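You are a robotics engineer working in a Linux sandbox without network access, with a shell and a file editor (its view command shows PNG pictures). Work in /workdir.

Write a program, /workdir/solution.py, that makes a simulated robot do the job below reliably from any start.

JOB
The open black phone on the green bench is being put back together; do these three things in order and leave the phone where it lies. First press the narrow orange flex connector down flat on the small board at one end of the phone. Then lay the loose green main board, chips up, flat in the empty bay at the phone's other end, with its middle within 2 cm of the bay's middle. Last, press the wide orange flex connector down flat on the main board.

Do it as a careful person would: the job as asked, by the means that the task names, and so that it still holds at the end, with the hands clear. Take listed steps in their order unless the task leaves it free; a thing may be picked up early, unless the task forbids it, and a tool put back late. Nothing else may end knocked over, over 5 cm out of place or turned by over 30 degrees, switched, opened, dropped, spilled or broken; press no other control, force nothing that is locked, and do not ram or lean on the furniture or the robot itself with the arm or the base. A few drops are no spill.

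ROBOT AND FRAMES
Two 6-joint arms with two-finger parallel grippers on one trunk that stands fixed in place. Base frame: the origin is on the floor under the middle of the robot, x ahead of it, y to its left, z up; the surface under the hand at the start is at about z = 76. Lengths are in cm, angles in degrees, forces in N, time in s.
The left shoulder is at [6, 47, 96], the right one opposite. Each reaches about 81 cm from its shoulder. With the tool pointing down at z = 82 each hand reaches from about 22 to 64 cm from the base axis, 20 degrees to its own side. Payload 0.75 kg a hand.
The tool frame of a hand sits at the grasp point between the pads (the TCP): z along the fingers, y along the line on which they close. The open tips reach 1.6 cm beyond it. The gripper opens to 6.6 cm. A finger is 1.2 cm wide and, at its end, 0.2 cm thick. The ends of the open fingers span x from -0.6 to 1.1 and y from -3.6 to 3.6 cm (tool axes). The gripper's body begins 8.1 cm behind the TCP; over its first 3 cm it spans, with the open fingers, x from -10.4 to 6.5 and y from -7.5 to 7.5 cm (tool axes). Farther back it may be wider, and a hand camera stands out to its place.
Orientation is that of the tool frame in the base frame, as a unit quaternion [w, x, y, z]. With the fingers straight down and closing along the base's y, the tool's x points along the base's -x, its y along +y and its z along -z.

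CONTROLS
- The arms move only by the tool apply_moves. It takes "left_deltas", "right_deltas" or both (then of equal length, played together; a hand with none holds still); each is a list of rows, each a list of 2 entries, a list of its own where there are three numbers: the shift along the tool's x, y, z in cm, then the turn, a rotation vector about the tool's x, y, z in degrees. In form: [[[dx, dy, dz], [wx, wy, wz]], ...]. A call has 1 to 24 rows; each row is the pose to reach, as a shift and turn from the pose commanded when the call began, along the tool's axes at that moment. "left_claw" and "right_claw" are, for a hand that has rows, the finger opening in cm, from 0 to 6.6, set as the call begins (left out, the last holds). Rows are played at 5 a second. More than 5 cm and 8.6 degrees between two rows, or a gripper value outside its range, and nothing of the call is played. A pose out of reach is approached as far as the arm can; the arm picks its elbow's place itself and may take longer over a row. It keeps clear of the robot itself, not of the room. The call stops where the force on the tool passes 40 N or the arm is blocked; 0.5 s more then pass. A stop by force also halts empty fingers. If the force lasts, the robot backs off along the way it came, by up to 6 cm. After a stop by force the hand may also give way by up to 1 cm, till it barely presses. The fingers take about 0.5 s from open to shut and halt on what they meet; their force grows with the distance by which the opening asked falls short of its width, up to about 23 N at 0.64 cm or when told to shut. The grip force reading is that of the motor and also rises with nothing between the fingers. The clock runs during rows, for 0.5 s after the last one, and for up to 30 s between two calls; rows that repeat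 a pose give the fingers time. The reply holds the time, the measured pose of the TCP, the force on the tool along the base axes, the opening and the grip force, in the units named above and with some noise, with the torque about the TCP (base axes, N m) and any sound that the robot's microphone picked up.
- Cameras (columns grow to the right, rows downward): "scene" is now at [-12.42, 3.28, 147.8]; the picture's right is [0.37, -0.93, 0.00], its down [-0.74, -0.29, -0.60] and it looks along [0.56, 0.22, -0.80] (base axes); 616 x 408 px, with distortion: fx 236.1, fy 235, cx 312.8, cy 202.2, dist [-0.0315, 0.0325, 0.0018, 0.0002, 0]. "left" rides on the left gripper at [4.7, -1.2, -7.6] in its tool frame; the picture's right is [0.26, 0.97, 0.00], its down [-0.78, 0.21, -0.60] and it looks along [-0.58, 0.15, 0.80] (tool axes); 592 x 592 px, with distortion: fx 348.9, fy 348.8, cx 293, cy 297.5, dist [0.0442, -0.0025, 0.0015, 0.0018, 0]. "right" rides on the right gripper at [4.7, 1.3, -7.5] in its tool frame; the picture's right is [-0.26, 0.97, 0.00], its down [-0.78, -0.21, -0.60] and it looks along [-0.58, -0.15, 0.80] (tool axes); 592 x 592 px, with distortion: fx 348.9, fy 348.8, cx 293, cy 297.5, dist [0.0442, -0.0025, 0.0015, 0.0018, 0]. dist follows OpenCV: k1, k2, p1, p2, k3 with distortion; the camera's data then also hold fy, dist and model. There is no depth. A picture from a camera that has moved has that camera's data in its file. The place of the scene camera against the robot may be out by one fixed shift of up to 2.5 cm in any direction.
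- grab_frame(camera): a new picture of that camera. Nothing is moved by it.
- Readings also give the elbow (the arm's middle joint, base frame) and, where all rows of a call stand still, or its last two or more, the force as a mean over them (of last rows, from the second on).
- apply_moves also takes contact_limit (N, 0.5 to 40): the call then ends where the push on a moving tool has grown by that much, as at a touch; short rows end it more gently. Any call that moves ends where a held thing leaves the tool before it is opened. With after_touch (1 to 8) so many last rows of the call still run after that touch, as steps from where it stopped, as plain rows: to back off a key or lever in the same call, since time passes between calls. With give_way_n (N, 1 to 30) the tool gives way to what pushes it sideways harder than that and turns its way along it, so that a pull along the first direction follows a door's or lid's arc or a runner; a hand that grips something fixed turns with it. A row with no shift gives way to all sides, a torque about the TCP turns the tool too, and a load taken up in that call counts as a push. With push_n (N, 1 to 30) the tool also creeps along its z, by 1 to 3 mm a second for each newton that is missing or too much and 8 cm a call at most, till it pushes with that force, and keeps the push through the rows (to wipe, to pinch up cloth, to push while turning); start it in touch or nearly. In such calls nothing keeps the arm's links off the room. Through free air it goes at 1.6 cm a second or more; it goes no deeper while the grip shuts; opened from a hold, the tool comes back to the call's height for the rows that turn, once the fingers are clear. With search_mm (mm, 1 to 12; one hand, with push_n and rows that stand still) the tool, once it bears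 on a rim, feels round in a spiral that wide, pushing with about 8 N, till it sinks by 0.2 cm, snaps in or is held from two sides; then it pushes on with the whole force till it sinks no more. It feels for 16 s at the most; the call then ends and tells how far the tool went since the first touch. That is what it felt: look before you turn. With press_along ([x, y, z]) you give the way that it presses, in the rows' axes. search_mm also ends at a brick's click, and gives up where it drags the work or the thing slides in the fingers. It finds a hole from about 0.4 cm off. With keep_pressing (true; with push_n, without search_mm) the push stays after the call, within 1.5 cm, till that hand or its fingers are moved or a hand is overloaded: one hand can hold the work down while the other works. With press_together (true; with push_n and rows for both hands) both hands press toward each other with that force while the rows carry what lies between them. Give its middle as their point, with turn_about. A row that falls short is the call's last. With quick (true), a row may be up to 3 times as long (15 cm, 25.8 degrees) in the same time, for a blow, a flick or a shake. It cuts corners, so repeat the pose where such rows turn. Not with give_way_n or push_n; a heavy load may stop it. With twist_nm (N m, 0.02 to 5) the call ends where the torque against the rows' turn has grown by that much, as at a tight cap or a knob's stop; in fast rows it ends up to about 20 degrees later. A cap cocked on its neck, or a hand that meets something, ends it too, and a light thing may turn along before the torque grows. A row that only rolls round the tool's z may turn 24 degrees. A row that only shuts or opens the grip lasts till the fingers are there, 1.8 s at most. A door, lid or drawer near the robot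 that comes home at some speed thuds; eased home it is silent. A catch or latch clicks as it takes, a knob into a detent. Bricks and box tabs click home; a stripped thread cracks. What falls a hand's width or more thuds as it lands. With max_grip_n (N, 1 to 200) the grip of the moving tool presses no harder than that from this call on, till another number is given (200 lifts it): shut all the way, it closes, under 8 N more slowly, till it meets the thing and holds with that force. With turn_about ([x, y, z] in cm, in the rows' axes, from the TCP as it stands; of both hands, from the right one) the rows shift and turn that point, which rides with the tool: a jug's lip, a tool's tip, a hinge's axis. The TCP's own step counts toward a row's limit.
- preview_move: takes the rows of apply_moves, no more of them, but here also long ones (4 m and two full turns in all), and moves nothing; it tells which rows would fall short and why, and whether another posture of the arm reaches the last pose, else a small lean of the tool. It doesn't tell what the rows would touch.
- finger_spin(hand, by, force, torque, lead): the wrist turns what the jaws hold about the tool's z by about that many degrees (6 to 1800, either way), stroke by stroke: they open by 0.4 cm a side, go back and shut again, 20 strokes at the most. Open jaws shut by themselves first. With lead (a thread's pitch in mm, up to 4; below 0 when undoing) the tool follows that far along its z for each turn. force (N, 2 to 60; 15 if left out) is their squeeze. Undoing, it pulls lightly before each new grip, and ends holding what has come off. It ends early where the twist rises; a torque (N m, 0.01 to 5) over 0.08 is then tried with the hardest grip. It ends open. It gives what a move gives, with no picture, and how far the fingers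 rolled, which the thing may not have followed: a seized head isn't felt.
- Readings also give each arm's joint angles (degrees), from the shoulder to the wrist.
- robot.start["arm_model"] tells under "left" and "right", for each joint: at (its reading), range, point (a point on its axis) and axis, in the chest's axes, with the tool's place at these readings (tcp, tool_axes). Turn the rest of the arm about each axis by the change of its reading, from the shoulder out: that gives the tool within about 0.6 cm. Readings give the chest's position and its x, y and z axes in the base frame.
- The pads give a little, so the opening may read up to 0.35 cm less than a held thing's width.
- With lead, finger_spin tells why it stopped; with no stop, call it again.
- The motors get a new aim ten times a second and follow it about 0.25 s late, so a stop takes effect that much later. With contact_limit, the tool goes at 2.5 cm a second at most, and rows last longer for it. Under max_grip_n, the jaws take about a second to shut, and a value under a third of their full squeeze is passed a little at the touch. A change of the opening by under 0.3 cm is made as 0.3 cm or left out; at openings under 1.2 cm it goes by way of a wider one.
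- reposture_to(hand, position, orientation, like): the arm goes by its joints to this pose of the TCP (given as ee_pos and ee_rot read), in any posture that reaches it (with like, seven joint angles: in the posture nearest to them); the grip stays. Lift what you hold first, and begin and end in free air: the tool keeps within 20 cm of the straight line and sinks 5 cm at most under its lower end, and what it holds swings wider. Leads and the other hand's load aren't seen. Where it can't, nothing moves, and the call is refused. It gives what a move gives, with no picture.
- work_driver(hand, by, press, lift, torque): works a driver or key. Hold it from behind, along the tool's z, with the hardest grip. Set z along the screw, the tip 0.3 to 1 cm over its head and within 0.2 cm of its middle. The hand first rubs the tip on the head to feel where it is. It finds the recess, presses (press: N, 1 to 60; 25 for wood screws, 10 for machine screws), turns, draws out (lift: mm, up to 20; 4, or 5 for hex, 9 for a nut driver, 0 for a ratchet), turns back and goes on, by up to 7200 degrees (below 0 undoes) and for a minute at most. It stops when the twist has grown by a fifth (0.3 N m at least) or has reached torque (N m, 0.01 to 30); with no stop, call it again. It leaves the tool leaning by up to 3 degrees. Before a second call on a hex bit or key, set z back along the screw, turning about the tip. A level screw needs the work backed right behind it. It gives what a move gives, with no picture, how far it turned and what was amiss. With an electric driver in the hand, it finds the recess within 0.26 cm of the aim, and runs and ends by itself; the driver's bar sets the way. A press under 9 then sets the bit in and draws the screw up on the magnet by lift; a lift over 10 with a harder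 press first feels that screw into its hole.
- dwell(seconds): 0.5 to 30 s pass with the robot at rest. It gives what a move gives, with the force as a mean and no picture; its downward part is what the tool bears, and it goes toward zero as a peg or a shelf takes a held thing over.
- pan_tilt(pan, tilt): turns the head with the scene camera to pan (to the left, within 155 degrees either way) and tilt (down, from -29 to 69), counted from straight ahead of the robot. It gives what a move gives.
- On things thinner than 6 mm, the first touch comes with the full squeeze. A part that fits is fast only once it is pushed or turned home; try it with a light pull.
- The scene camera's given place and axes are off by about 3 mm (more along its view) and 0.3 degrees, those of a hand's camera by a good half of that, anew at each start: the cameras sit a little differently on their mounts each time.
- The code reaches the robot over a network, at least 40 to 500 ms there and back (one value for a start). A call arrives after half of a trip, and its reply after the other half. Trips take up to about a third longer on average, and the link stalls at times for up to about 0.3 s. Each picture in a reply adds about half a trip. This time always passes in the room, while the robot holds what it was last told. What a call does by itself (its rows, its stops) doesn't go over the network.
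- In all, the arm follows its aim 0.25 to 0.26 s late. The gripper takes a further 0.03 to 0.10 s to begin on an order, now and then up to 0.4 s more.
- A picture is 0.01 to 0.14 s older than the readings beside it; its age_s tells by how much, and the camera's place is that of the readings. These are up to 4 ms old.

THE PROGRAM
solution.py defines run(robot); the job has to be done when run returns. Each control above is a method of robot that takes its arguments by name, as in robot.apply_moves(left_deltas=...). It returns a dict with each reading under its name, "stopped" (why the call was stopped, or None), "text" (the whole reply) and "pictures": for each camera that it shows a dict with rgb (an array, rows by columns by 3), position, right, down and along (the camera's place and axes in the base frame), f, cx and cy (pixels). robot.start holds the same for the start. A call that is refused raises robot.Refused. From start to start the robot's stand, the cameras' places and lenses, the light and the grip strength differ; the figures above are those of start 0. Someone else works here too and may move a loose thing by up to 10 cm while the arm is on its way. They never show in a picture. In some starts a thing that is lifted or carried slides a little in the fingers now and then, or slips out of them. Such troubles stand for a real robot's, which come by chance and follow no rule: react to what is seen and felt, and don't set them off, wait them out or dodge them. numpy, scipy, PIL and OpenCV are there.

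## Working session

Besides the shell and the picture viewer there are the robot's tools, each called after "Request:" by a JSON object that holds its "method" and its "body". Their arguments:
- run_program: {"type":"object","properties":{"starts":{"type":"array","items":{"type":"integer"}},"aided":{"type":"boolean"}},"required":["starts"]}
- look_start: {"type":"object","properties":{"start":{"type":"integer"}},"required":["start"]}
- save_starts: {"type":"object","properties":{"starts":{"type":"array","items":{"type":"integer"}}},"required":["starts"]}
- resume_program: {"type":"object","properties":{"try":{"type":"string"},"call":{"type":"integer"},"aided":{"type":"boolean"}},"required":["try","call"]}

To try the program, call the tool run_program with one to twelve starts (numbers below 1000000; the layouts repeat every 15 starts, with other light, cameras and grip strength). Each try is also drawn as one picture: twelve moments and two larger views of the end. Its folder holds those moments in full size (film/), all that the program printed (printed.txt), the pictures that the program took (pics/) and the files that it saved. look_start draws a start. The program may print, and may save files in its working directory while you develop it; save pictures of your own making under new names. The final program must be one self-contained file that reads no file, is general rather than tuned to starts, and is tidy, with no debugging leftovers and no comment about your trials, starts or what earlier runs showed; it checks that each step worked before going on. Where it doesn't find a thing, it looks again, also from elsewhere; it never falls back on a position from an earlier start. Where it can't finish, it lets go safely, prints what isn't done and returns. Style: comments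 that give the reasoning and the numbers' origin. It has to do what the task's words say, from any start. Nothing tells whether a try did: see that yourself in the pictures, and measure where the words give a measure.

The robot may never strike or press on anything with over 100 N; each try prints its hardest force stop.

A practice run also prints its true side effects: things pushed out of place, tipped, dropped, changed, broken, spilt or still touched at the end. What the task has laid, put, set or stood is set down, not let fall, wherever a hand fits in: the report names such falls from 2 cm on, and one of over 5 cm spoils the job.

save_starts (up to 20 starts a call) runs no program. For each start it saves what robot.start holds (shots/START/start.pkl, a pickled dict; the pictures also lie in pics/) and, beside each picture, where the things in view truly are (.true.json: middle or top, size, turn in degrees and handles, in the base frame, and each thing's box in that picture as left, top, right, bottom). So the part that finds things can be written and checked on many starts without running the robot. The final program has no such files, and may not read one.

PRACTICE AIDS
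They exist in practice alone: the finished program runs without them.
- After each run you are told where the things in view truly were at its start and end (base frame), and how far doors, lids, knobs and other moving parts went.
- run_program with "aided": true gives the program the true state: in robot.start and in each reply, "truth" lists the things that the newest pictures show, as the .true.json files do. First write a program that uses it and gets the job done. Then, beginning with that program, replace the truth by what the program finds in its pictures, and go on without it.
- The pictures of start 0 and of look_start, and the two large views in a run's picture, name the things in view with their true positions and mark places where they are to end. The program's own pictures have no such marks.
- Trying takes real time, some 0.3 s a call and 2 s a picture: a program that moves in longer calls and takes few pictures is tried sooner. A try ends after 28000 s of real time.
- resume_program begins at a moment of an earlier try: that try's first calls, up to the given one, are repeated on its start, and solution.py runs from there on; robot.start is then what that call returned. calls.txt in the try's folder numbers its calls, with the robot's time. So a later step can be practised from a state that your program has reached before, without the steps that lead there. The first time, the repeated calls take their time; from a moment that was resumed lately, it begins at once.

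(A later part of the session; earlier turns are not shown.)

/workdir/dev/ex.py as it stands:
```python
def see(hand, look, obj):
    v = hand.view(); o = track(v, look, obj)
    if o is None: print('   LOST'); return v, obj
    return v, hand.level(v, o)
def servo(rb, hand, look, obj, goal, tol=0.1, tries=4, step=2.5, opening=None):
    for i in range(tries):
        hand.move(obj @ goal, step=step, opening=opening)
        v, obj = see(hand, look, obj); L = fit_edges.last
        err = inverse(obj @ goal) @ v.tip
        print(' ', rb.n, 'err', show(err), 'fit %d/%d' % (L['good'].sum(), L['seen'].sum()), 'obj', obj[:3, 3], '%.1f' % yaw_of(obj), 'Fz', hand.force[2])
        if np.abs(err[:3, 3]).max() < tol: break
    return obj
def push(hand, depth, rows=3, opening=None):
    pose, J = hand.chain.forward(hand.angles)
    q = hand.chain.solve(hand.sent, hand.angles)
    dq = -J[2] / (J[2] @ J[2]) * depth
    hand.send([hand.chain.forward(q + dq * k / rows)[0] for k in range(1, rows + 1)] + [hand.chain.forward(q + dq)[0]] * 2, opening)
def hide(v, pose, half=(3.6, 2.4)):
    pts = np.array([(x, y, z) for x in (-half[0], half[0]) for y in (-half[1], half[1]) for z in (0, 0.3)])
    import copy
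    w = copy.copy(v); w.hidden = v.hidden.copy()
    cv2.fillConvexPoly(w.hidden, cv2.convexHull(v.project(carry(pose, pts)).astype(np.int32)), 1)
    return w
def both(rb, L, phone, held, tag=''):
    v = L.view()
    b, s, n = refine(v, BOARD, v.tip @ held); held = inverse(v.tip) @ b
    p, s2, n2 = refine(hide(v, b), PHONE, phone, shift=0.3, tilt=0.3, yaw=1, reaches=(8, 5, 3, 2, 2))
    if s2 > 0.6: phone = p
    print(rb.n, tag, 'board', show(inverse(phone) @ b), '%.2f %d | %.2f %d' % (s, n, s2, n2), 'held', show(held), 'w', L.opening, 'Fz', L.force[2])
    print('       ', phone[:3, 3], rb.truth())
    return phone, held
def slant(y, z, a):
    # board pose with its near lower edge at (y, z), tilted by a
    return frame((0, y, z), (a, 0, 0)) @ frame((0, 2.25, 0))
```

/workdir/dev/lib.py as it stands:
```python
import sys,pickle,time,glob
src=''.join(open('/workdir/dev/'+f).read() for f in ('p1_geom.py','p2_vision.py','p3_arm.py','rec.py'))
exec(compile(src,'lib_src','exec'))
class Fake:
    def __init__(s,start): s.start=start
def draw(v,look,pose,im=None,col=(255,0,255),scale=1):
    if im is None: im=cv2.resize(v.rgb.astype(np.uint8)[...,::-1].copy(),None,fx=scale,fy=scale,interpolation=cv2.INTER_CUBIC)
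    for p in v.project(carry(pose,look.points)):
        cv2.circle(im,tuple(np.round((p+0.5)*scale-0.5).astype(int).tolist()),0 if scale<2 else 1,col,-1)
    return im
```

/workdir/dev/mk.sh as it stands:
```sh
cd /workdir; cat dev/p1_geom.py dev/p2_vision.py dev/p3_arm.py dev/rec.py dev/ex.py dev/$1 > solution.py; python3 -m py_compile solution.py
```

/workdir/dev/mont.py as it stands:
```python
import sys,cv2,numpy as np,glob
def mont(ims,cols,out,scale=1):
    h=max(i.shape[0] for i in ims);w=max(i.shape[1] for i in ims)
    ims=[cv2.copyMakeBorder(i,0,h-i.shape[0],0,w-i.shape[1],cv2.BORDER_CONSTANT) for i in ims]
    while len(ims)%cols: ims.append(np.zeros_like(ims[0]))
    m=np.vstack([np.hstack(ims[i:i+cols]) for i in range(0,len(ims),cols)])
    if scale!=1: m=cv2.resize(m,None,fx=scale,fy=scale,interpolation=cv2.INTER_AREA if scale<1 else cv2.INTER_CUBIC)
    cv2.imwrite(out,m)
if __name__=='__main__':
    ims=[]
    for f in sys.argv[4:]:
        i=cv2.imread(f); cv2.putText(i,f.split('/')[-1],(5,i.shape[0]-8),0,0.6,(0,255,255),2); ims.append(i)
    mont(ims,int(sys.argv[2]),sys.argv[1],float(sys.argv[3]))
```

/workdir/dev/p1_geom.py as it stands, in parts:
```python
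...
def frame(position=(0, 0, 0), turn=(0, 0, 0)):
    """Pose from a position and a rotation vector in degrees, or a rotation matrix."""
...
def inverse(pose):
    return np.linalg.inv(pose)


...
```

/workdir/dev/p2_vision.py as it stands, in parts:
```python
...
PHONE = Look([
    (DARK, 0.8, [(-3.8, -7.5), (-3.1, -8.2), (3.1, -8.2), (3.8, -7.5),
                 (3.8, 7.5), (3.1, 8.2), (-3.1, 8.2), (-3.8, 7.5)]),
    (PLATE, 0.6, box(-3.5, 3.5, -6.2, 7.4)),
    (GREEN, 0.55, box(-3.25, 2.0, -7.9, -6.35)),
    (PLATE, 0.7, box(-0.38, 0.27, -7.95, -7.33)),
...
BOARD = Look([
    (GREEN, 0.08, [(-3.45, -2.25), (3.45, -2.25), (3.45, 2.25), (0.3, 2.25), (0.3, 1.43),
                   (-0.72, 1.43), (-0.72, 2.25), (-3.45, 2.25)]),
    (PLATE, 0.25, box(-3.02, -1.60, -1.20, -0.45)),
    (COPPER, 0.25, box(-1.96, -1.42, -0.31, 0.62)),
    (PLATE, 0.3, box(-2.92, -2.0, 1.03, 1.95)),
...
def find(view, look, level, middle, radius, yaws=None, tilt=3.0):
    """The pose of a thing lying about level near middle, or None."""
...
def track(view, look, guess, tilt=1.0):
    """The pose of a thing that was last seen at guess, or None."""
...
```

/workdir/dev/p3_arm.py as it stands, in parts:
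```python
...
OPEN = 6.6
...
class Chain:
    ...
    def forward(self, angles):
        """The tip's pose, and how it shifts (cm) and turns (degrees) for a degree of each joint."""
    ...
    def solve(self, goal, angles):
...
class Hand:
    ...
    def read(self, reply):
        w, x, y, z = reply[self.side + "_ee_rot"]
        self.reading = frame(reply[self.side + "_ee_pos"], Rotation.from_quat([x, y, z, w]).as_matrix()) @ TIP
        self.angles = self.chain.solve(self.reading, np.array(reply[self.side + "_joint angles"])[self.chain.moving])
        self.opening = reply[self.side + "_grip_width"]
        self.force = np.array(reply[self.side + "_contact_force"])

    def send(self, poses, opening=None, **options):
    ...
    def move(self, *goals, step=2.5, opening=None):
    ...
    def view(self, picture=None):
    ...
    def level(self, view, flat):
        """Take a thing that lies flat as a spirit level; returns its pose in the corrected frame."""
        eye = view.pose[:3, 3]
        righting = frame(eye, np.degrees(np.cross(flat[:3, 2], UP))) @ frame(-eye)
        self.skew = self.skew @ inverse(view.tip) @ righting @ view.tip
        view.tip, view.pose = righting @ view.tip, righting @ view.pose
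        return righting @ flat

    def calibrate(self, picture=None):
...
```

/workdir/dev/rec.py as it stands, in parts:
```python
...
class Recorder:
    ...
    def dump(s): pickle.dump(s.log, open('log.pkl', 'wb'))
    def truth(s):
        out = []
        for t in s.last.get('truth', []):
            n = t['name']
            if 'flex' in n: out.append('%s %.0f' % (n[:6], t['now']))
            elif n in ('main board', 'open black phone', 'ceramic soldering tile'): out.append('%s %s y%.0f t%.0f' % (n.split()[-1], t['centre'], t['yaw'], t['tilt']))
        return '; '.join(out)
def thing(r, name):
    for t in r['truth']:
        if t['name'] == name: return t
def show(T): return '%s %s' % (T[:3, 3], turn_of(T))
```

```bash
cd /workdir; cat runs/007_start0/printed.txt | cut -c1-220 | head -32; cat runs/007_start0/calls.txt | tail -14 | cut -c1-150; python3 dev/mont.py v/a.png 3 0.9 runs/007_start0/pics/0{15,19,25,35,37,41}_left.png; ls runs/007_start0/pics | grep png | tr '\n' ' '
```

```text
1.0 [-0.1  -0.09 -0.04]
0.7619047619047619 [-0.16  0.06  0.07]
  5 err [-0.06  0.59 -0.23] [ 0.19 -0.62 -0.68] fit 21/323 obj [32.2  14.26 77.22] -1.1 Fz -4.4
  7 err [-0.15 -0.1   0.09] [0.04 0.05 0.35] fit 22/294 obj [32.2  14.27 77.22] -1.1 Fz 1.3
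  9 err [ 0.14 -0.05  0.23] [-0.71 -0.26  0.24] fit 243/326 obj [32.23 14.16 77.28] -1.1 Fz 5.9
  11 err [-0.1  -0.14 -0.  ] [ 0.33 -0.24 -0.09] fit 255/326 obj [32.23 14.16 77.28] -1.1 Fz 2.1
  13 err [-0.04  0.11  0.05] [ 0.32  0.28 -0.23] fit 246/326 obj [32.25 14.13 77.29] -1.1 Fz 6.6
15 tip [-2.46 -0.02  0.03] [ 0.13  0.61 -1.24] w 4.4 narrow 22; board [32.1, 14.1, 77.4] y-89 t0; wide f 24; tile [32.0, 14.5, 76.6] y-90 t0; phone [33.0, -2.0, 76.4] y-90 t0
17 lift board [-0.73 15.99  2.05] [0.23 0.26 1.47] 0.77 232 | 0.17 1 held [ 2.46  0.07 -0.01] [-0.09 -0.64  1.24] w 4.4 Fz -9.7
        [32.78 -1.59 76.06] narrow 22; board [32.3, 14.2, 78.2] y-89 t0; wide f 24; tile [32.0, 14.5, 76.6] y-90 t0; phone [33.0, -2.0, 76.4] y-90 t0
21 aim [0.   6.83 2.31] board [0.06 6.83 2.25] [ 8.08 -0.31 -0.07] 0.76 231 | 1.00 32 held [ 2.47  0.07 -0.01] [-0.25 -0.68  1.23] w 4.4 Fz 1.7
        [33.11 -1.81 76.08] narrow 22; board [33.1, 4.8, 78.4] y-90 t8; wide f 24; phone [33.0, -2.0, 76.4] y-90 t0; tile [32.0, 14.5, 76.6] y-90 t0
23 aim [0.   6.73 1.51] board [-0.05  6.83  1.46] [ 8.36 -0.01 -0.21] 0.75 225 | 1.00 14 held [ 2.47  0.07 -0.01] [-0.25 -0.68  1.2 ] w 4.4 Fz 3.3
        [33.12 -1.84 76.09] narrow 22; board [32.9, 4.8, 77.6] y-90 t9; wide f 24; phone [33.0, -2.0, 76.4] y-90 t0; tile [32.0, 14.5, 76.6] y-90 t0
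25 aim [0.   6.63 0.86] board [-0.06  6.66  0.85] [ 7.97 -0.04  0.13] 0.71 214 | 1.00 12 held [ 2.47  0.07 -0.01] [-0.4  -0.76  1.21] w 4.4 Fz 3.5
        [33.11 -1.83 76.09] narrow 22; board [33.0, 4.7, 77.0] y-90 t8; wide f 24; phone [33.0, -2.0, 76.4] y-90 t0; tile [32.0, 14.5, 76.6] y-90 t0
27 aim [0.   6.23 0.81] board [-0.03  6.2   0.76] [ 8.12 -0.04  0.04] 0.68 205 | 1.00 14 held [ 2.47  0.07 -0.02] [-0.22 -0.83  1.2 ] w 4.4 Fz 2.9
        [33.14 -1.82 76.1 ] narrow 22; board [33.0, 4.2, 76.9] y-90 t8; wide f 24; phone [33.0, -2.0, 76.4] y-90 t0; tile [32.0, 14.5, 76.6] y-90 t0
29 aim [0.   5.93 0.76] board [-0.01  5.9   0.78] [ 8.09 -0.02  0.01] 0.69 207 | 1.00 14 held [ 2.47  0.07 -0.01] [-0.22 -0.79  1.17] w 4.4 Fz 2.0
        [33.14 -1.82 76.1 ] narrow 22; board [33.0, 3.9, 76.9] y-90 t8; wide f 24; phone [33.0, -2.0, 76.4] y-90 t0; tile [32.0, 14.5, 76.6] y-90 t0
31 aim [0.   5.68 0.76] board [-0.08  5.69  0.82] [ 8.03 -0.11 -0.02] 0.68 205 | 1.00 15 held [ 2.47  0.07 -0.01] [-0.26 -0.85  1.18] w 4.4 Fz 2.5
        [33.14 -1.82 76.1 ] narrow 22; board [32.9, 3.7, 76.9] y-90 t8; wide f 24; phone [33.0, -2.0, 76.4] y-90 t0; tile [32.0, 14.5, 76.6] y-90 t0
33 aim [0.   5.58 0.71] board [0.11 5.64 0.83] [ 7.98 -0.02  0.  ] 0.68 204 | 1.00 18 held [ 2.47  0.07 -0.01] [-0.31 -0.79  1.18] w 4.4 Fz 2.0
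        [33.13 -1.9  76.1 ] narrow 22; board [33.1, 3.6, 77.0] y-90 t8; wide f 24; phone [33.0, -2.1, 76.4] y-90 t0; tile [32.0, 14.5, 76.6] y-90 t0
35 aim [0.   5.58 0.61] board [0.1  5.64 0.78] [ 7.68 -0.16 -0.32] 0.69 208 | 1.00 18 held [ 2.47  0.07 -0.01] [-0.29 -0.82  1.16] w 4.4 Fz 3.9
        [33.13 -2.08 76.11] narrow 22; board [33.1, 3.4, 76.9] y-90 t8; wide f 24; phone [33.0, -2.3, 76.4] y-90 t0; tile [32.0, 14.5, 76.6] y-90 t0
37 open board [0.05 5.43 0.52] [ 9.17 -0.27 -2.63] 0.37 119 | 0.79 15 held [ 2.43 -0.24 -0.23] [ 1.04 -1.18 -0.65] w 5.03 Fz -0.3
        [33.16 -2.08 76.11] narrow 22; board [32.9, 3.1, 76.7] y-91 t3; wide f 24; phone [33.0, -2.5, 76.4] y-89 t0; tile [32.0, 14.5, 76.6] y-90 t0
39 up board [0.31 5.57 0.89] [ 4.27 -0.21 -2.46] 0.33 105 | 0.91 21 held [ 2.72 -0.31 -0.88] [-4.13 -1.52  0.09] w 5.0 Fz -8.3
        [32.96 -2.22 76.04] narrow 22; board [32.7, 3.2, 76.7] y-91 t0; wide f 32; phone [32.8, -2.4, 76.4] y-89 t0; tile [32.0, 14.5, 76.6] y-90 t0
41 away board [0.32 5.62 0.42] [ 1.22  0.28 -2.3 ] 0.35 106 | 0.93 142 held [-2.65  1.83 -3.55] [ 1.3   0.24 -2.09] w 6.6 Fz 2.3
        [32.94 -2.07 76.04] narrow 22; board [32.7, 3.2, 76.7] y-91 t0; wide f 32; phone [32.8, -2.4, 76.4] y-89 t0; tile [32.0, 14.5, 76.6] y-90 t0
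28 30.5 s apply_moves
29 30.6 s grab_frame
30 31.8 s apply_moves
31 32.0 s grab_frame
32 33.1 s apply_moves
33 33.3 s grab_frame
34 34.7 s apply_moves
35 34.8 s grab_frame
36 37.6 s apply_moves
37 37.8 s grab_frame
38 40.0 s apply_moves
39 40.1 s grab_frame
40 42.0 s apply_moves
41 42.1 s grab_frame
000_left.png 000_right.png 000_scene.png 003_left.png 006_left.png 008_left.png 010_left.png 013_left.png 015_left.png 017_left.png 020_left.png 022_left.png 025_left.png 027_left.png 029_left.png 031_left.png 034_left.png 036_left.png 038_left.png 040_left.png 043_left.png 045_left.png 047_left.png [ WARN:0@0.017] global loadsave.cpp:275 findDecoder imread_('runs/007_start0/pics/019_left.png'): can't open/read file: check file path/integrity
Traceback (most recent call last):
  File "/workdir/dev/mont.py", line 12, in <module>
    i=cv2.imread(f); cv2.putText(i,f.split('/')[-1],(5,i.shape[0]-8),0,0.6,(0,255,255),2); ims.append(i)
                                                       ^^^^^^^
AttributeError: 'NoneType' object has no attribute 'shape'
```

View /workdir/v/a.png

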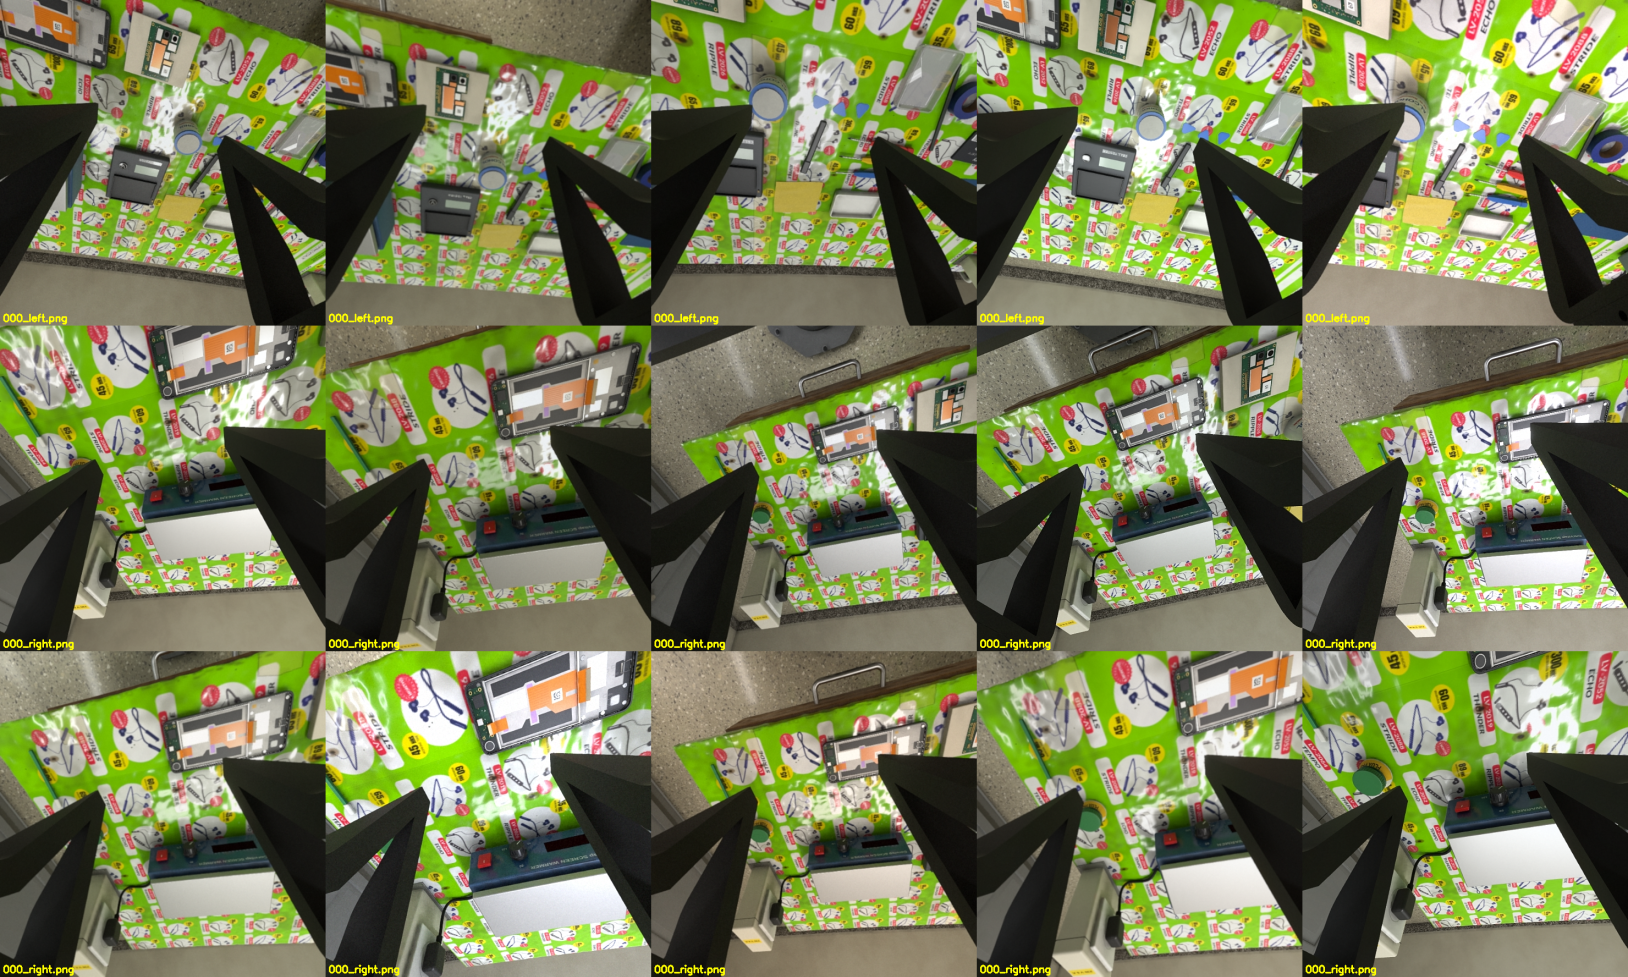

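```bash
cd /workdir; rm -f v/a.png; python3 dev/mont.py v/a.png 3 0.85 runs/007_start0/pics/0{06,17,22,40,43,47}_left.png
```

```text
(no output)
```

View /workdir/v/a.png

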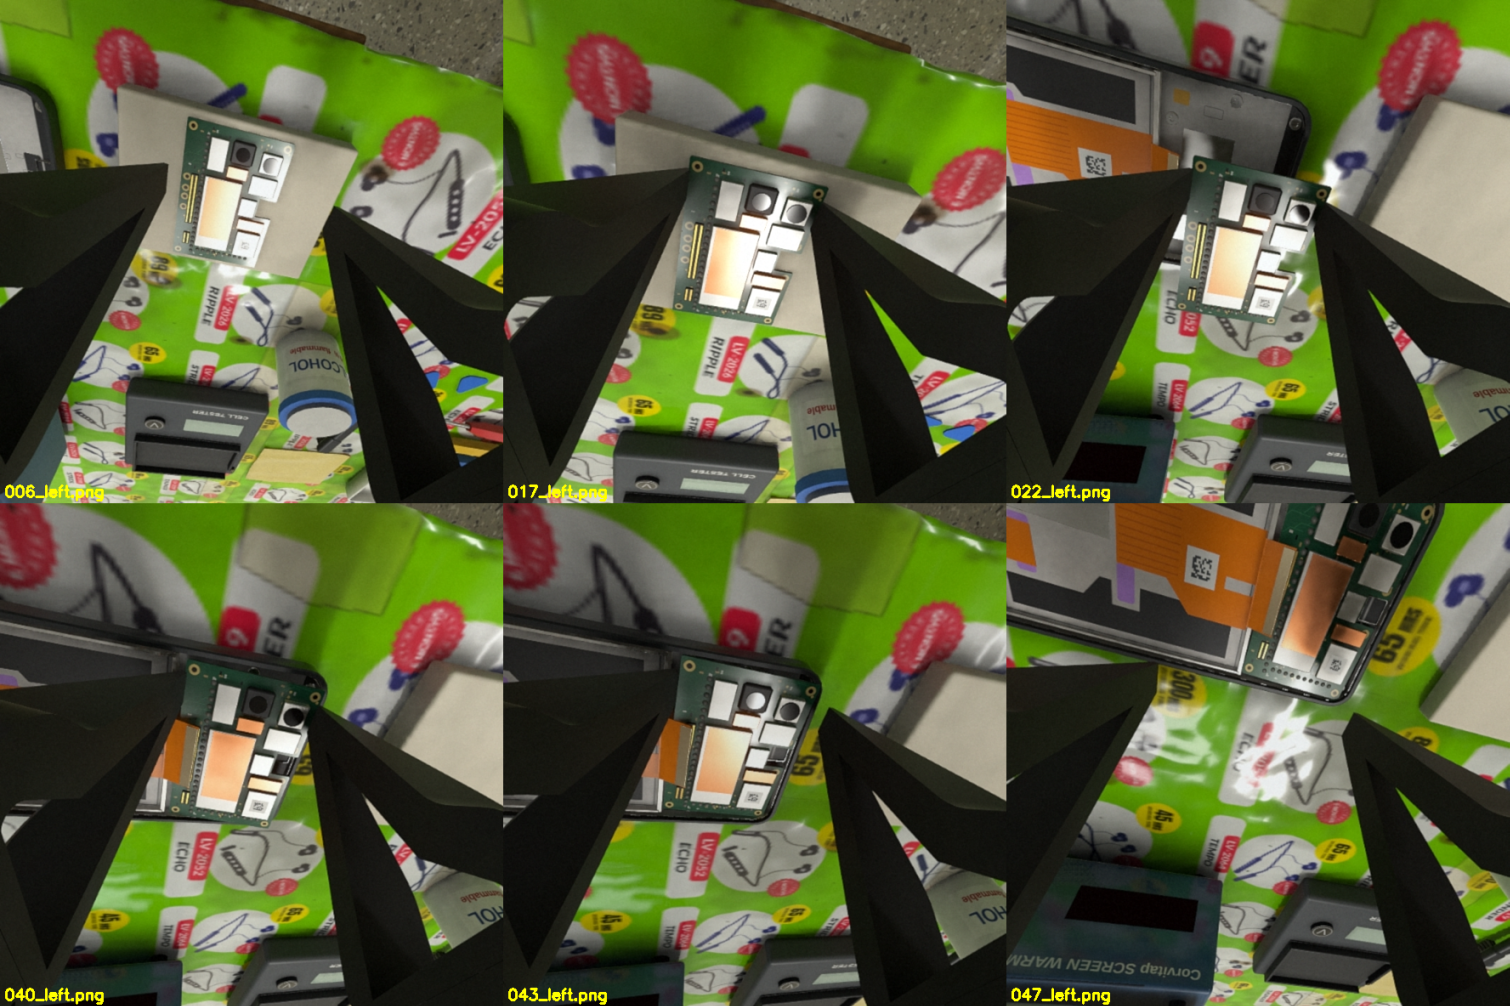

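```bash
cd /workdir; python3 - <<'E'
import pickle,cv2
log=pickle.load(open('runs/007_start0/log.pkl','rb'))
for i in (25,29,31,33,35,37,39,41):
    for t in log[i][2]['truth']:
        if t['name'] in('main board','wide flex connector','main board bay'): print(i,{k:v for k,v in t.items() if k not in('box','moves','axis','shut_open','size')})
for i in (36,38,40): print(log[i][2]['text'].split('right_ee')[0].replace('\n','; '), [l for l in log[i][2]['text'].split('\n') if 'heard' in l])
a=cv2.imread('runs/007_start0/pics/047_left.png')[0:260,230:560]; b=cv2.imread('runs/007_start0/pics/045_left.png')[130:390,130:460]
import numpy as np
cv2.imwrite('v/a.png',cv2.resize(np.hstack([a,b]),None,fx=2.4,fy=2.4,interpolation=cv2.INTER_CUBIC))
E
```

```text
25 {'name': 'main board', 'centre': [33.0, 4.7, 77.0], 'yaw': -90.0, 'tilt': 8, 'foot_top_z': [76.5, 77.5]}
25 {'name': 'main board bay', 'top': [33.0, 3.6, 76.3], 'yaw': -89.0}
25 {'name': 'wide flex connector', 'centre': [33.1, 1.7, 76.9], 'handles': [[33.1, 1.9, 77.0]], 'pivot': [33.0, 1.0, 76.6], 'now': 24.0}
29 {'name': 'main board', 'centre': [33.0, 3.9, 76.9], 'yaw': -90.0, 'tilt': 8, 'foot_top_z': [76.4, 77.4]}
29 {'name': 'main board bay', 'top': [33.0, 3.6, 76.3], 'yaw': -89.0}
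29 {'name': 'wide flex connector', 'centre': [33.1, 1.7, 76.9], 'handles': [[33.1, 1.9, 77.0]], 'pivot': [33.0, 1.0, 76.6], 'now': 24.0}
31 {'name': 'main board', 'centre': [32.9, 3.7, 76.9], 'yaw': -90.0, 'tilt': 8, 'foot_top_z': [76.4, 77.4]}
31 {'name': 'main board bay', 'top': [33.0, 3.6, 76.3], 'yaw': -89.0}
31 {'name': 'wide flex connector', 'centre': [33.1, 1.7, 76.9], 'handles': [[33.1, 1.9, 77.0]], 'pivot': [33.0, 1.0, 76.6], 'now': 24.0}
33 {'name': 'main board', 'centre': [33.1, 3.6, 77.0], 'yaw': -90.0, 'tilt': 8, 'foot_top_z': [76.5, 77.5]}
33 {'name': 'main board bay', 'top': [33.0, 3.5, 76.3], 'yaw': -88.0}
33 {'name': 'wide flex connector', 'centre': [33.1, 1.6, 76.9], 'handles': [[33.1, 1.9, 77.0]], 'pivot': [33.0, 1.0, 76.6], 'now': 24.0}
35 {'name': 'main board', 'centre': [33.1, 3.4, 76.9], 'yaw': -90.0, 'tilt': 8, 'foot_top_z': [76.4, 77.4]}
35 {'name': 'main board bay', 'top': [33.0, 3.3, 76.3], 'yaw': -88.0}
35 {'name': 'wide flex connector', 'centre': [33.1, 1.4, 76.9], 'handles': [[33.1, 1.7, 77.0]], 'pivot': [33.0, 0.8, 76.6], 'now': 24.0}
37 {'name': 'main board', 'centre': [32.9, 3.1, 76.7], 'yaw': -91.0, 'tilt': 3, 'foot_top_z': [76.4, 77.1]}
37 {'name': 'main board bay', 'top': [32.9, 3.1, 76.3], 'yaw': -88.0}
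37 {'name': 'wide flex connector', 'centre': [33.1, 1.2, 76.9], 'handles': [[33.1, 1.4, 77.0]], 'pivot': [33.0, 0.6, 76.6], 'now': 24.0}
39 {'name': 'main board', 'centre': [32.7, 3.2, 76.7], 'yaw': -91.0, 'tilt': 0, 'foot_top_z': [76.5, 76.8]}
39 {'name': 'main board bay', 'top': [32.7, 3.2, 76.3], 'yaw': -87.0}
39 {'name': 'wide flex connector', 'centre': [32.8, 1.2, 77.0], 'handles': [[32.8, 1.5, 77.2]], 'pivot': [32.7, 0.7, 76.6], 'now': 31.9}
41 {'name': 'main board', 'centre': [32.7, 3.2, 76.7], 'yaw': -91.0, 'tilt': 0, 'foot_top_z': [76.5, 76.8]}
41 {'name': 'main board bay', 'top': [32.7, 3.2, 76.3], 'yaw': -87.0}
41 {'name': 'wide flex connector', 'centre': [32.8, 1.2, 77.0], 'handles': [[32.8, 1.5, 77.2]], 'pivot': [32.7, 0.7, 76.6], 'now': 31.9}
clock: 37.6; left_ee_pos: [31.07, 3.45, 78.46]; left_ee_rot: [-0.015, 0.019, 0.997, 0.073]; left_contact_force: [2.6, -4.9, -0.3]; left_mean force: [1.31, -3.31, 0.05]; left_wrist_torque: [0.22, -0.01, 0.01]; left_grip_width: 5.03; left_gripper_force: 0.6; left_joint angles: [61.2, 48.0, 0.0, 68.7, -2.8, 71.6, 60.0]; left_elbow: [18.73, 23.99, 111.7];  []
clock: 40.0; left_ee_pos: [30.83, 3.47, 79.38]; left_ee_rot: [-0.018, 0.022, 0.997, 0.076]; left_contact_force: [-1.1, 4.3, -8.3]; left_wrist_torque: [-0.24, -0.22, -0.03]; left_grip_width: 5.0; left_gripper_force: 0.0; left_joint angles: [61.3, 47.1, 0.0, 68.4, -2.7, 73.2, 59.6]; left_elbow: [18.52, 24.19, 112.1];  []
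clock: 42.0; left_ee_pos: [36.11, 1.74, 81.55]; left_ee_rot: [-0.007, 0.003, 1.0, 0.002]; left_contact_force: [-12.8, 19.7, 2.3]; left_wrist_torque: [0.3, 0.13, 0.0]; left_grip_width: 6.6; left_gripper_force: 0.0; left_joint angles: [56.2, 48.2, 0.0, 61.4, 0.6, 71.1, 55.6]; left_elbow: [20.7, 25.1, 111.6];  []
```

View /workdir/v/a.png

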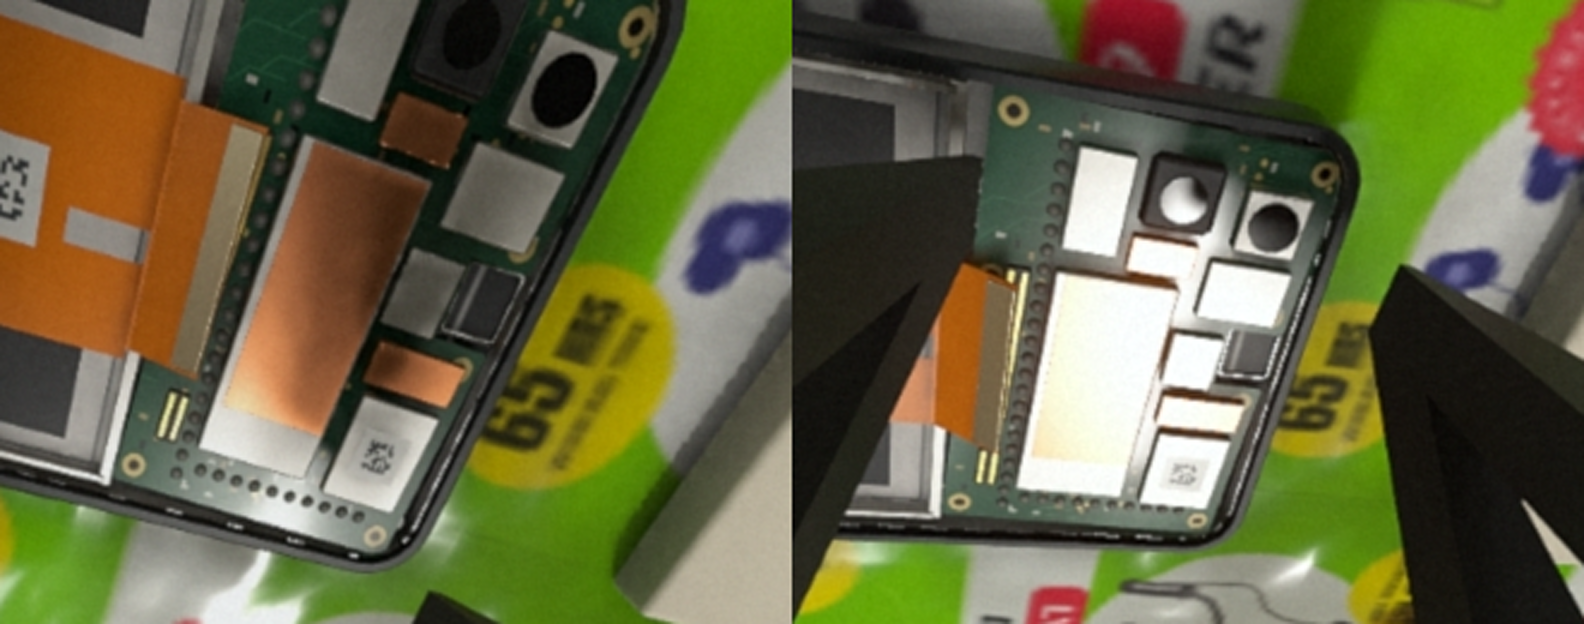

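```bash
cd /workdir; cat > dev/t6.py <<'E'
exec(open('/workdir/dev/lib.py').read())
s=pickle.load(open('/workdir/shots/1/start.pkl','rb'))
print(s['arm_model']['left']['range'], s['arm_model']['right']['range'])
L=Hand(Fake(s),'left'); R=Hand(Fake(s),'right')
for X in (33,43,46):
  for G,yaw in ((2.5,0),(-2.5,180)):
    for a in (0,4,8):
        g=frame((X,-2,76))@frame((0,5.6,0.8),(a,0,0))@frame((G,0,0),(0,0,yaw))
        q0=L.angles.copy(); q0[5]-=yaw
        q=L.chain.solve(g,q0); p,J=L.chain.forward(q)
        print(X,G,a,q,np.linalg.norm(p[:3,3]-g[:3,3]).round(2))
  for yaw in (0,180):
    g=frame((X+1,-8.7,76.7),(0,0,yaw)); q0=R.angles.copy(); q0[5]-=yaw; q=R.chain.solve(g,q0); print('R',q)
E
python3 dev/t6.py
```

```text
[[-175.0, 175.0], [-104.0, 70.0], [0.0, 0.0], [2.0, 178.0], [-175.0, 175.0], [-105.0, 126.0], [-175.0, 175.0]] [[-175.0, 175.0], [-104.0, 70.0], [0.0, 0.0], [2.0, 178.0], [-175.0, 175.0], [-105.0, 126.0], [-175.0, 175.0]]
33 2.5 0 [55.52 46.98 70.32  0.04 62.74 55.46] 0.0
33 2.5 4 [56.43 49.54 65.35 -2.34 68.48 57.31] 0.0
33 2.5 8 [57.29 52.45 59.91 -4.44 74.45 58.7 ] 0.0
33 -2.5 0 [  60.88   41.61   80.88   -0.05   57.49 -119.14] 0.0
33 -2.5 4 [  61.7    43.95   76.39   -2.17   63.18 -117.31] 0.0
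33 -2.5 8 [  62.48   46.55   71.62   -3.99   68.98 -115.9 ] 0.0
R [53.53 38.38 87.45  0.05 54.2  53.44]
R [  54.14   37.83   88.52   -0.04   53.63 -125.88]
43 2.5 0 [47.47 63.24 37.98  0.03 78.82 47.43] 0.0
43 2.5 4 [48.45 69.08 26.38 -2.62 87.58 48.59] 0.0
43 2.5 8 [ 49.38  80.49   3.71  -5.21 101.88  48.55] 0.72
43 -2.5 0 [  51.78   52.44   59.5    -0.04   68.04 -128.25] 0.0
43 -2.5 4 [  52.72   55.42   53.68   -2.56   74.08 -126.55] 0.0
43 -2.5 8 [  53.62   58.96   46.94   -4.84   80.57 -125.36] 0.0
R [44.99 50.14 64.26  0.04 65.63 44.92]
R [  45.47   49.24   66.03   -0.03   64.7  -134.57]
46 2.5 0 [45.4  80.34  3.6   0.03 96.1  45.36] 0.56
46 2.5 4 [46.37 80.93  2.58 -2.69 99.41 45.97] 1.67
46 2.5 8 [ 47.3   81.52   1.67  -5.26 102.66  46.42] 2.79
46 -2.5 0 [  49.41   57.34   49.77   -0.04   72.88 -130.62] 0.0
46 -2.5 4 [  50.37   61.01   42.54   -2.63   79.53 -129.12] 0.0
46 -2.5 8 [  51.29   65.92   33.01   -5.03   87.32 -128.24] 0.0
R [42.83 55.2  54.21  0.04 70.63 42.76]
R [  43.28   54.08   56.44   -0.03   69.46 -136.77]
```

```bash
cd /workdir; cat > dev/e6.py <<'E'
def run(robot):
    rb = Recorder(robot)
    X = thing(robot.start, 'open black phone')['centre'][0]
    try:
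        L, R = Hand(rb, 'left'), Hand(rb, 'right')
        for h in (L, R): print(h.calibrate(robot.start['pictures'][h.side]), h.mount_error)
        R.move(frame((X, -25, 95)))
        L.move(frame((X, 12, 96), (0, 0, -90)), frame((X - 6, 8, 90), (0, 0, -180)), step=4)
        v = L.view()
        phone = find(v, PHONE, 76, np.array([X, 0]), 10)
        phone = L.level(v, phone)
        board = find(v, BOARD, 77.2, np.array([X, 12]), 10)
        G = -2.5
        F = frame(turn=(0, 0, 180))
        board = servo(rb, L, BOARD, board, frame((G, 0, 4)) @ F, 0.3, opening=5.6)
        board = servo(rb, L, BOARD, board, frame((G, 0, 0.8)) @ F, 0.15)
        board = servo(rb, L, BOARD, board, frame((G, 0, 0.0)) @ F, 1, step=0.4)
        L.send([L.sent] * 5, 0)
        v, board = see(L, BOARD, board)
        print(rb.n, 'tip', show(inverse(board) @ v.tip), 'w', L.opening, rb.truth())
        held = inverse(v.tip) @ board
        L.move(frame((0, 0, 1.0)) @ L.tip, step=0.5)
        phone, held = both(rb, L, phone, held, 'lift')
        L.move(phone @ slant(4.6, 2.2, 0) @ frame((-2, 0, 0)) @ inverse(held))
        v = L.view(); phone = track(hide(v, v.tip @ held), PHONE, phone); phone = L.level(v, phone)
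        for y, z, a in ((4.6, 2, 6), (4.5, 1.2, 6), (4.4, 0.65, 6), (4.0, 0.65, 6), (3.6, 0.65, 6), (3.45, 0.65, 6), (3.35, 0.65, 6)):
            L.move(phone @ slant(y, z, a) @ inverse(held), step=0.5)
            phone, held = both(rb, L, phone, held, 'aim %s' % slant(y, z, a)[:3, 3])
        L.send([L.sent] * 4, 4.8)
        b = phone @ frame((0, 5.6, 0.45))
        phone, held = both(rb, L, phone, inverse(L.tip) @ b, 'open')
        L.move(frame((0, 0, 1.5)) @ L.tip, step=0.5)
        b = phone @ frame((0, 5.6, 0.45))
        phone, held = both(rb, L, phone, inverse(L.tip) @ b, 'up')
        L.move(phone @ frame((-4, 3, 3)) @ F, opening=OPEN)
        phone, held = both(rb, L, phone, inverse(L.tip) @ b, 'away')
        L.move(phone @ frame((0, 3.8, 3)) @ F, opening=0)
        for z in (1.6, 1.3, 1.1, 0.9, 0.7):
            L.move(phone @ frame((0, 3.8, z)) @ F, step=0.4)
            phone, held = both(rb, L, phone, inverse(L.tip) @ b, 'tip %s' % (inverse(phone) @ L.tip)[:3, 3])
        for k in range(4):
            push(L, 0.4)
            phone, held = both(rb, L, phone, inverse(L.tip) @ b, 'tip %s' % (inverse(phone) @ L.tip)[:3, 3])
        L.move(frame((0, 0, 1.5)) @ L.tip, step=0.5)
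        L.move(phone @ frame((-4, 3, 3)) @ F, opening=OPEN)
        phone, held = both(rb, L, phone, inverse(L.tip) @ b, 'away')
    finally:
        rb.dump()
E
sh dev/mk.sh e6.py
```

```text
(no output)
```

Request:
{"method": "run_program", "body": {"starts": [1], "aided": true}}

```text
start 1: the program ran to its end; ended at 59 s after 68 calls; force stops 0; side effects: phone main doesn't lie flat; picture: runs/008_start1/film.png
truly, at the start (base frame, cm): narrow flex connector middle [44.0, -8.5, 76.8], turned to 22.0 degrees (shut 0.0, open 100.0); main board middle [42.0, 14.0, 77.4], turned -90.0 degrees; main board bay top [43.0, 3.6, 76.3], turned -89.0 degrees; wide flex connector middle [43.1, 1.7, 76.9], turned to 24.0 degrees (shut 0.0, open 100.0); charging board middle [42.4, -9.1, 76.5], turned -90.0 degrees; open black phone middle [43.0, -2.0, 76.4], turned -90.0 degrees; ceramic soldering tile middle [42.0, 14.0, 76.6], turned -90.0 degrees; alcohol dabber pot middle [53.5, 22.5, 78.6], turned -90.0 degrees; warmer dial middle [60.5, -9.5, 79.8], turned to 0.0 degrees (shut 0.0, open 270.0); warmer switch middle [61.1, -14.8, 79.8], turned to -11.0 degrees (shut -11.0, open 11.0); flux jar lid middle [55.0, -27.0, 78.8], turned -90.0 degrees; flux swab middle [44.1, -31.0, 76.3], turned -4.0 degrees; flux jar middle [55.0, -27.0, 77.5], turned -90.0 degrees; opening pick middle [53.9, 30.1, 76.1], turned 10.0 degrees; opening pick middle [54.8, 33.7, 76.1], turned -40.0 degrees; screen warmer middle [68.0, -7.0, 80.5], turned -90.0 degrees
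truly, at the end (base frame, cm): narrow flex connector middle [44.0, -8.8, 76.8], turned to 22.0 degrees (shut 0.0, open 100.0); main board middle [42.9, 4.0, 76.8], turned -90.0 degrees; main board bay top [42.9, 3.4, 76.3], turned -88.0 degrees; wide flex connector middle [43.0, 1.5, 76.6], turned to -0.0 degrees (shut 0.0, open 100.0); open black phone middle [43.0, -2.2, 76.4], turned -89.0 degrees; charging board middle [42.5, -9.4, 76.5], turned -89.0 degrees; ceramic soldering tile middle [42.1, 13.4, 76.6], turned -89.0 degrees; bench drawer middle [51.3, -4.2, 65.9], slid to 0.0 (shut 0.0, open 32.0); flux jar lid middle [55.0, -27.0, 78.8], turned -90.0 degrees; flux swab middle [44.1, -31.0, 76.3], turned -4.0 degrees; flux jar middle [55.0, -27.0, 77.5], turned -90.0 degrees; warmer dial middle [60.5, -9.5, 79.8], turned to 0.0 degrees (shut 0.0, open 270.0); alcohol dabber pot middle [53.5, 22.5, 78.6], turned -90.0 degrees; warmer switch middle [61.1, -14.8, 79.8], turned to -11.0 degrees (shut -11.0, open 11.0); screen warmer middle [68.0, -7.0, 80.5], turned -90.0 degrees; screen warmer plug middle [74.0, -28.8, 86.5], turned 180.0 degrees
truly, parts that move: narrow flex connector turns from 0 (shut) to 100 (open) degrees: 22 at the start, 22 to 22 on the way, 22 at the end; wide flex connector turns from 0 (shut) to 100 (open) degrees: 24 at the start, -0 to 24 on the way, -0 at the end; warmer dial turns from 0 (shut) to 270 (open) degrees: 0 at the start, 0 to 0 on the way, 0 at the end; warmer switch turns from -11 (shut) to 11 (open) degrees: -11 at the start, -11 to -11 on the way, -11 at the end; test button slides from 0 (shut) to 2 (open) mm: -0 at the start, -0 to -0 on the way, -0 at the end; bench drawer slides from 0 (shut) to 320 (open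) mm: 0 at the start, 0 to 0 on the way, 0 at the end; power key slides from 0 (shut) to 1 (open) mm: -0 at the start, -0 to -0 on the way, -0 at the end
w 22; board [42.9, 3.9, 76.8] y-90 t7; wide f 24; phone [43.0, -2.3, 76.4] y-89 t0; tile [42.1, 13.4, 76.6] y-89 t0
53 tip [0.07 3.8  1.08] board [0.22 6.18 0.71] [ 5.86  0.53 -0.72] 0.41 77 | 0.94 117 held [-0.21 -2.29 -0.37] [ -1.15   9.14 178.97] w 0.0 Fz 2.1
        [43.19 -2.21 75.88] narrow 22; board [42.9, 3.9, 76.8] y-90 t7; wide f 18; phone [43.0, -2.3, 76.4] y-89 t0; tile [42.1, 13.4, 76.6] y-89 t0
55 tip [0.05 3.74 0.79] board [0.31 6.17 0.72] [ 5.66  0.84 -0.57] 0.48 90 | 0.92 109 held [-0.31 -2.35 -0.05] [ -1.7    8.86 179.14] w 0.0 Fz 2.7
        [43.18 -2.22 75.88] narrow 22; board [42.9, 3.9, 76.8] y-90 t7; wide f 2; phone [43.0, -2.3, 76.4] y-89 t0; tile [42.1, 13.4, 76.6] y-89 t0
  [56] heard: thud
57 tip [0.08 3.73 0.76] board [0.31 6.18 0.71] [ 5.54  0.9  -0.54] 0.45 84 | 0.93 109 held [-0.29 -2.36 -0.03] [ -2.11   8.72 179.16] w 0.0 Fz -5.3
        [43.18 -2.21 75.89] narrow 22; board [42.9, 3.9, 76.8] y-90 t7; wide f -0; phone [43.0, -2.3, 76.4] y-89 t0; tile [42.1, 13.4, 76.6] y-89 t0
59 tip [0.03 3.78 0.74] board [0.31 6.17 0.69] [ 5.5   0.55 -0.49] 0.47 89 | 0.93 109 held [-0.32 -2.33 -0.04] [ -1.92   8.59 179.22] w 0.0 Fz -4.8
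        [43.16 -2.2  75.88] narrow 22; board [42.9, 3.9, 76.8] y-90 t7; wide f -0; phone [43.0, -2.3, 76.4] y-89 t0; tile [42.1, 13.4, 76.6] y-89 t0
61 tip [-0.1   3.94  0.75] board [0.31 6.17 0.69] [ 5.41  0.8  -0.43] 0.45 85 | 0.94 111 held [-0.46 -2.19 -0.06] [ -1.81   7.82 179.34] w 0.0 Fz -2.0
        [43.13 -2.13 75.89] narrow 22; board [42.9, 3.9, 76.8] y-90 t7; wide f -0; phone [43.0, -2.3, 76.4] y-89 t0; tile [42.1, 13.4, 76.6] y-89 t0
63 tip [-0.08  3.88  0.77] board [0.31 6.17 0.68] [ 5.14  0.76 -0.4 ] 0.47 89 | 0.93 111 held [-0.46 -2.18 -0.1 ] [ -1.72   7.42 179.38] w 0.0 Fz -0.2
        [43.14 -2.13 75.9 ] narrow 22; board [42.9, 3.9, 76.8] y-90 t7; wide f -0; phone [43.0, -2.3, 76.4] y-89 t0; tile [42.1, 13.4, 76.6] y-89 t0
65 tip [-0.04  3.82  0.7 ] board [0.3  6.17 0.69] [ 5.3   0.98 -0.43] 0.44 83 | 0.93 111 held [-0.42 -2.24 -0.01] [ -2.37   8.16 179.29] w 0.0 Fz 5.3
        [43.14 -2.13 75.91] narrow 22; board [42.9, 3.9, 76.8] y-90 t7; wide f -0; phone [43.0, -2.3, 76.4] y-89 t0; tile [42.1, 13.4, 76.6] y-89 t0
68 away board [0.49 5.75 0.87] [ 1.76  0.12 -0.66] 0.14 25 | 0.95 172 held [-4.37 -2.98 -2.46] [ -0.53   2.26 179.37] w 6.6 Fz -3.8
        [43.05 -1.91 75.85] narrow 22; board [42.9, 4.0, 76.8] y-90 t7; wide f -0; phone [43.0, -2.2, 76.4] y-89 t0; tile [42.1, 13.4, 76.6] y-89 t0
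```

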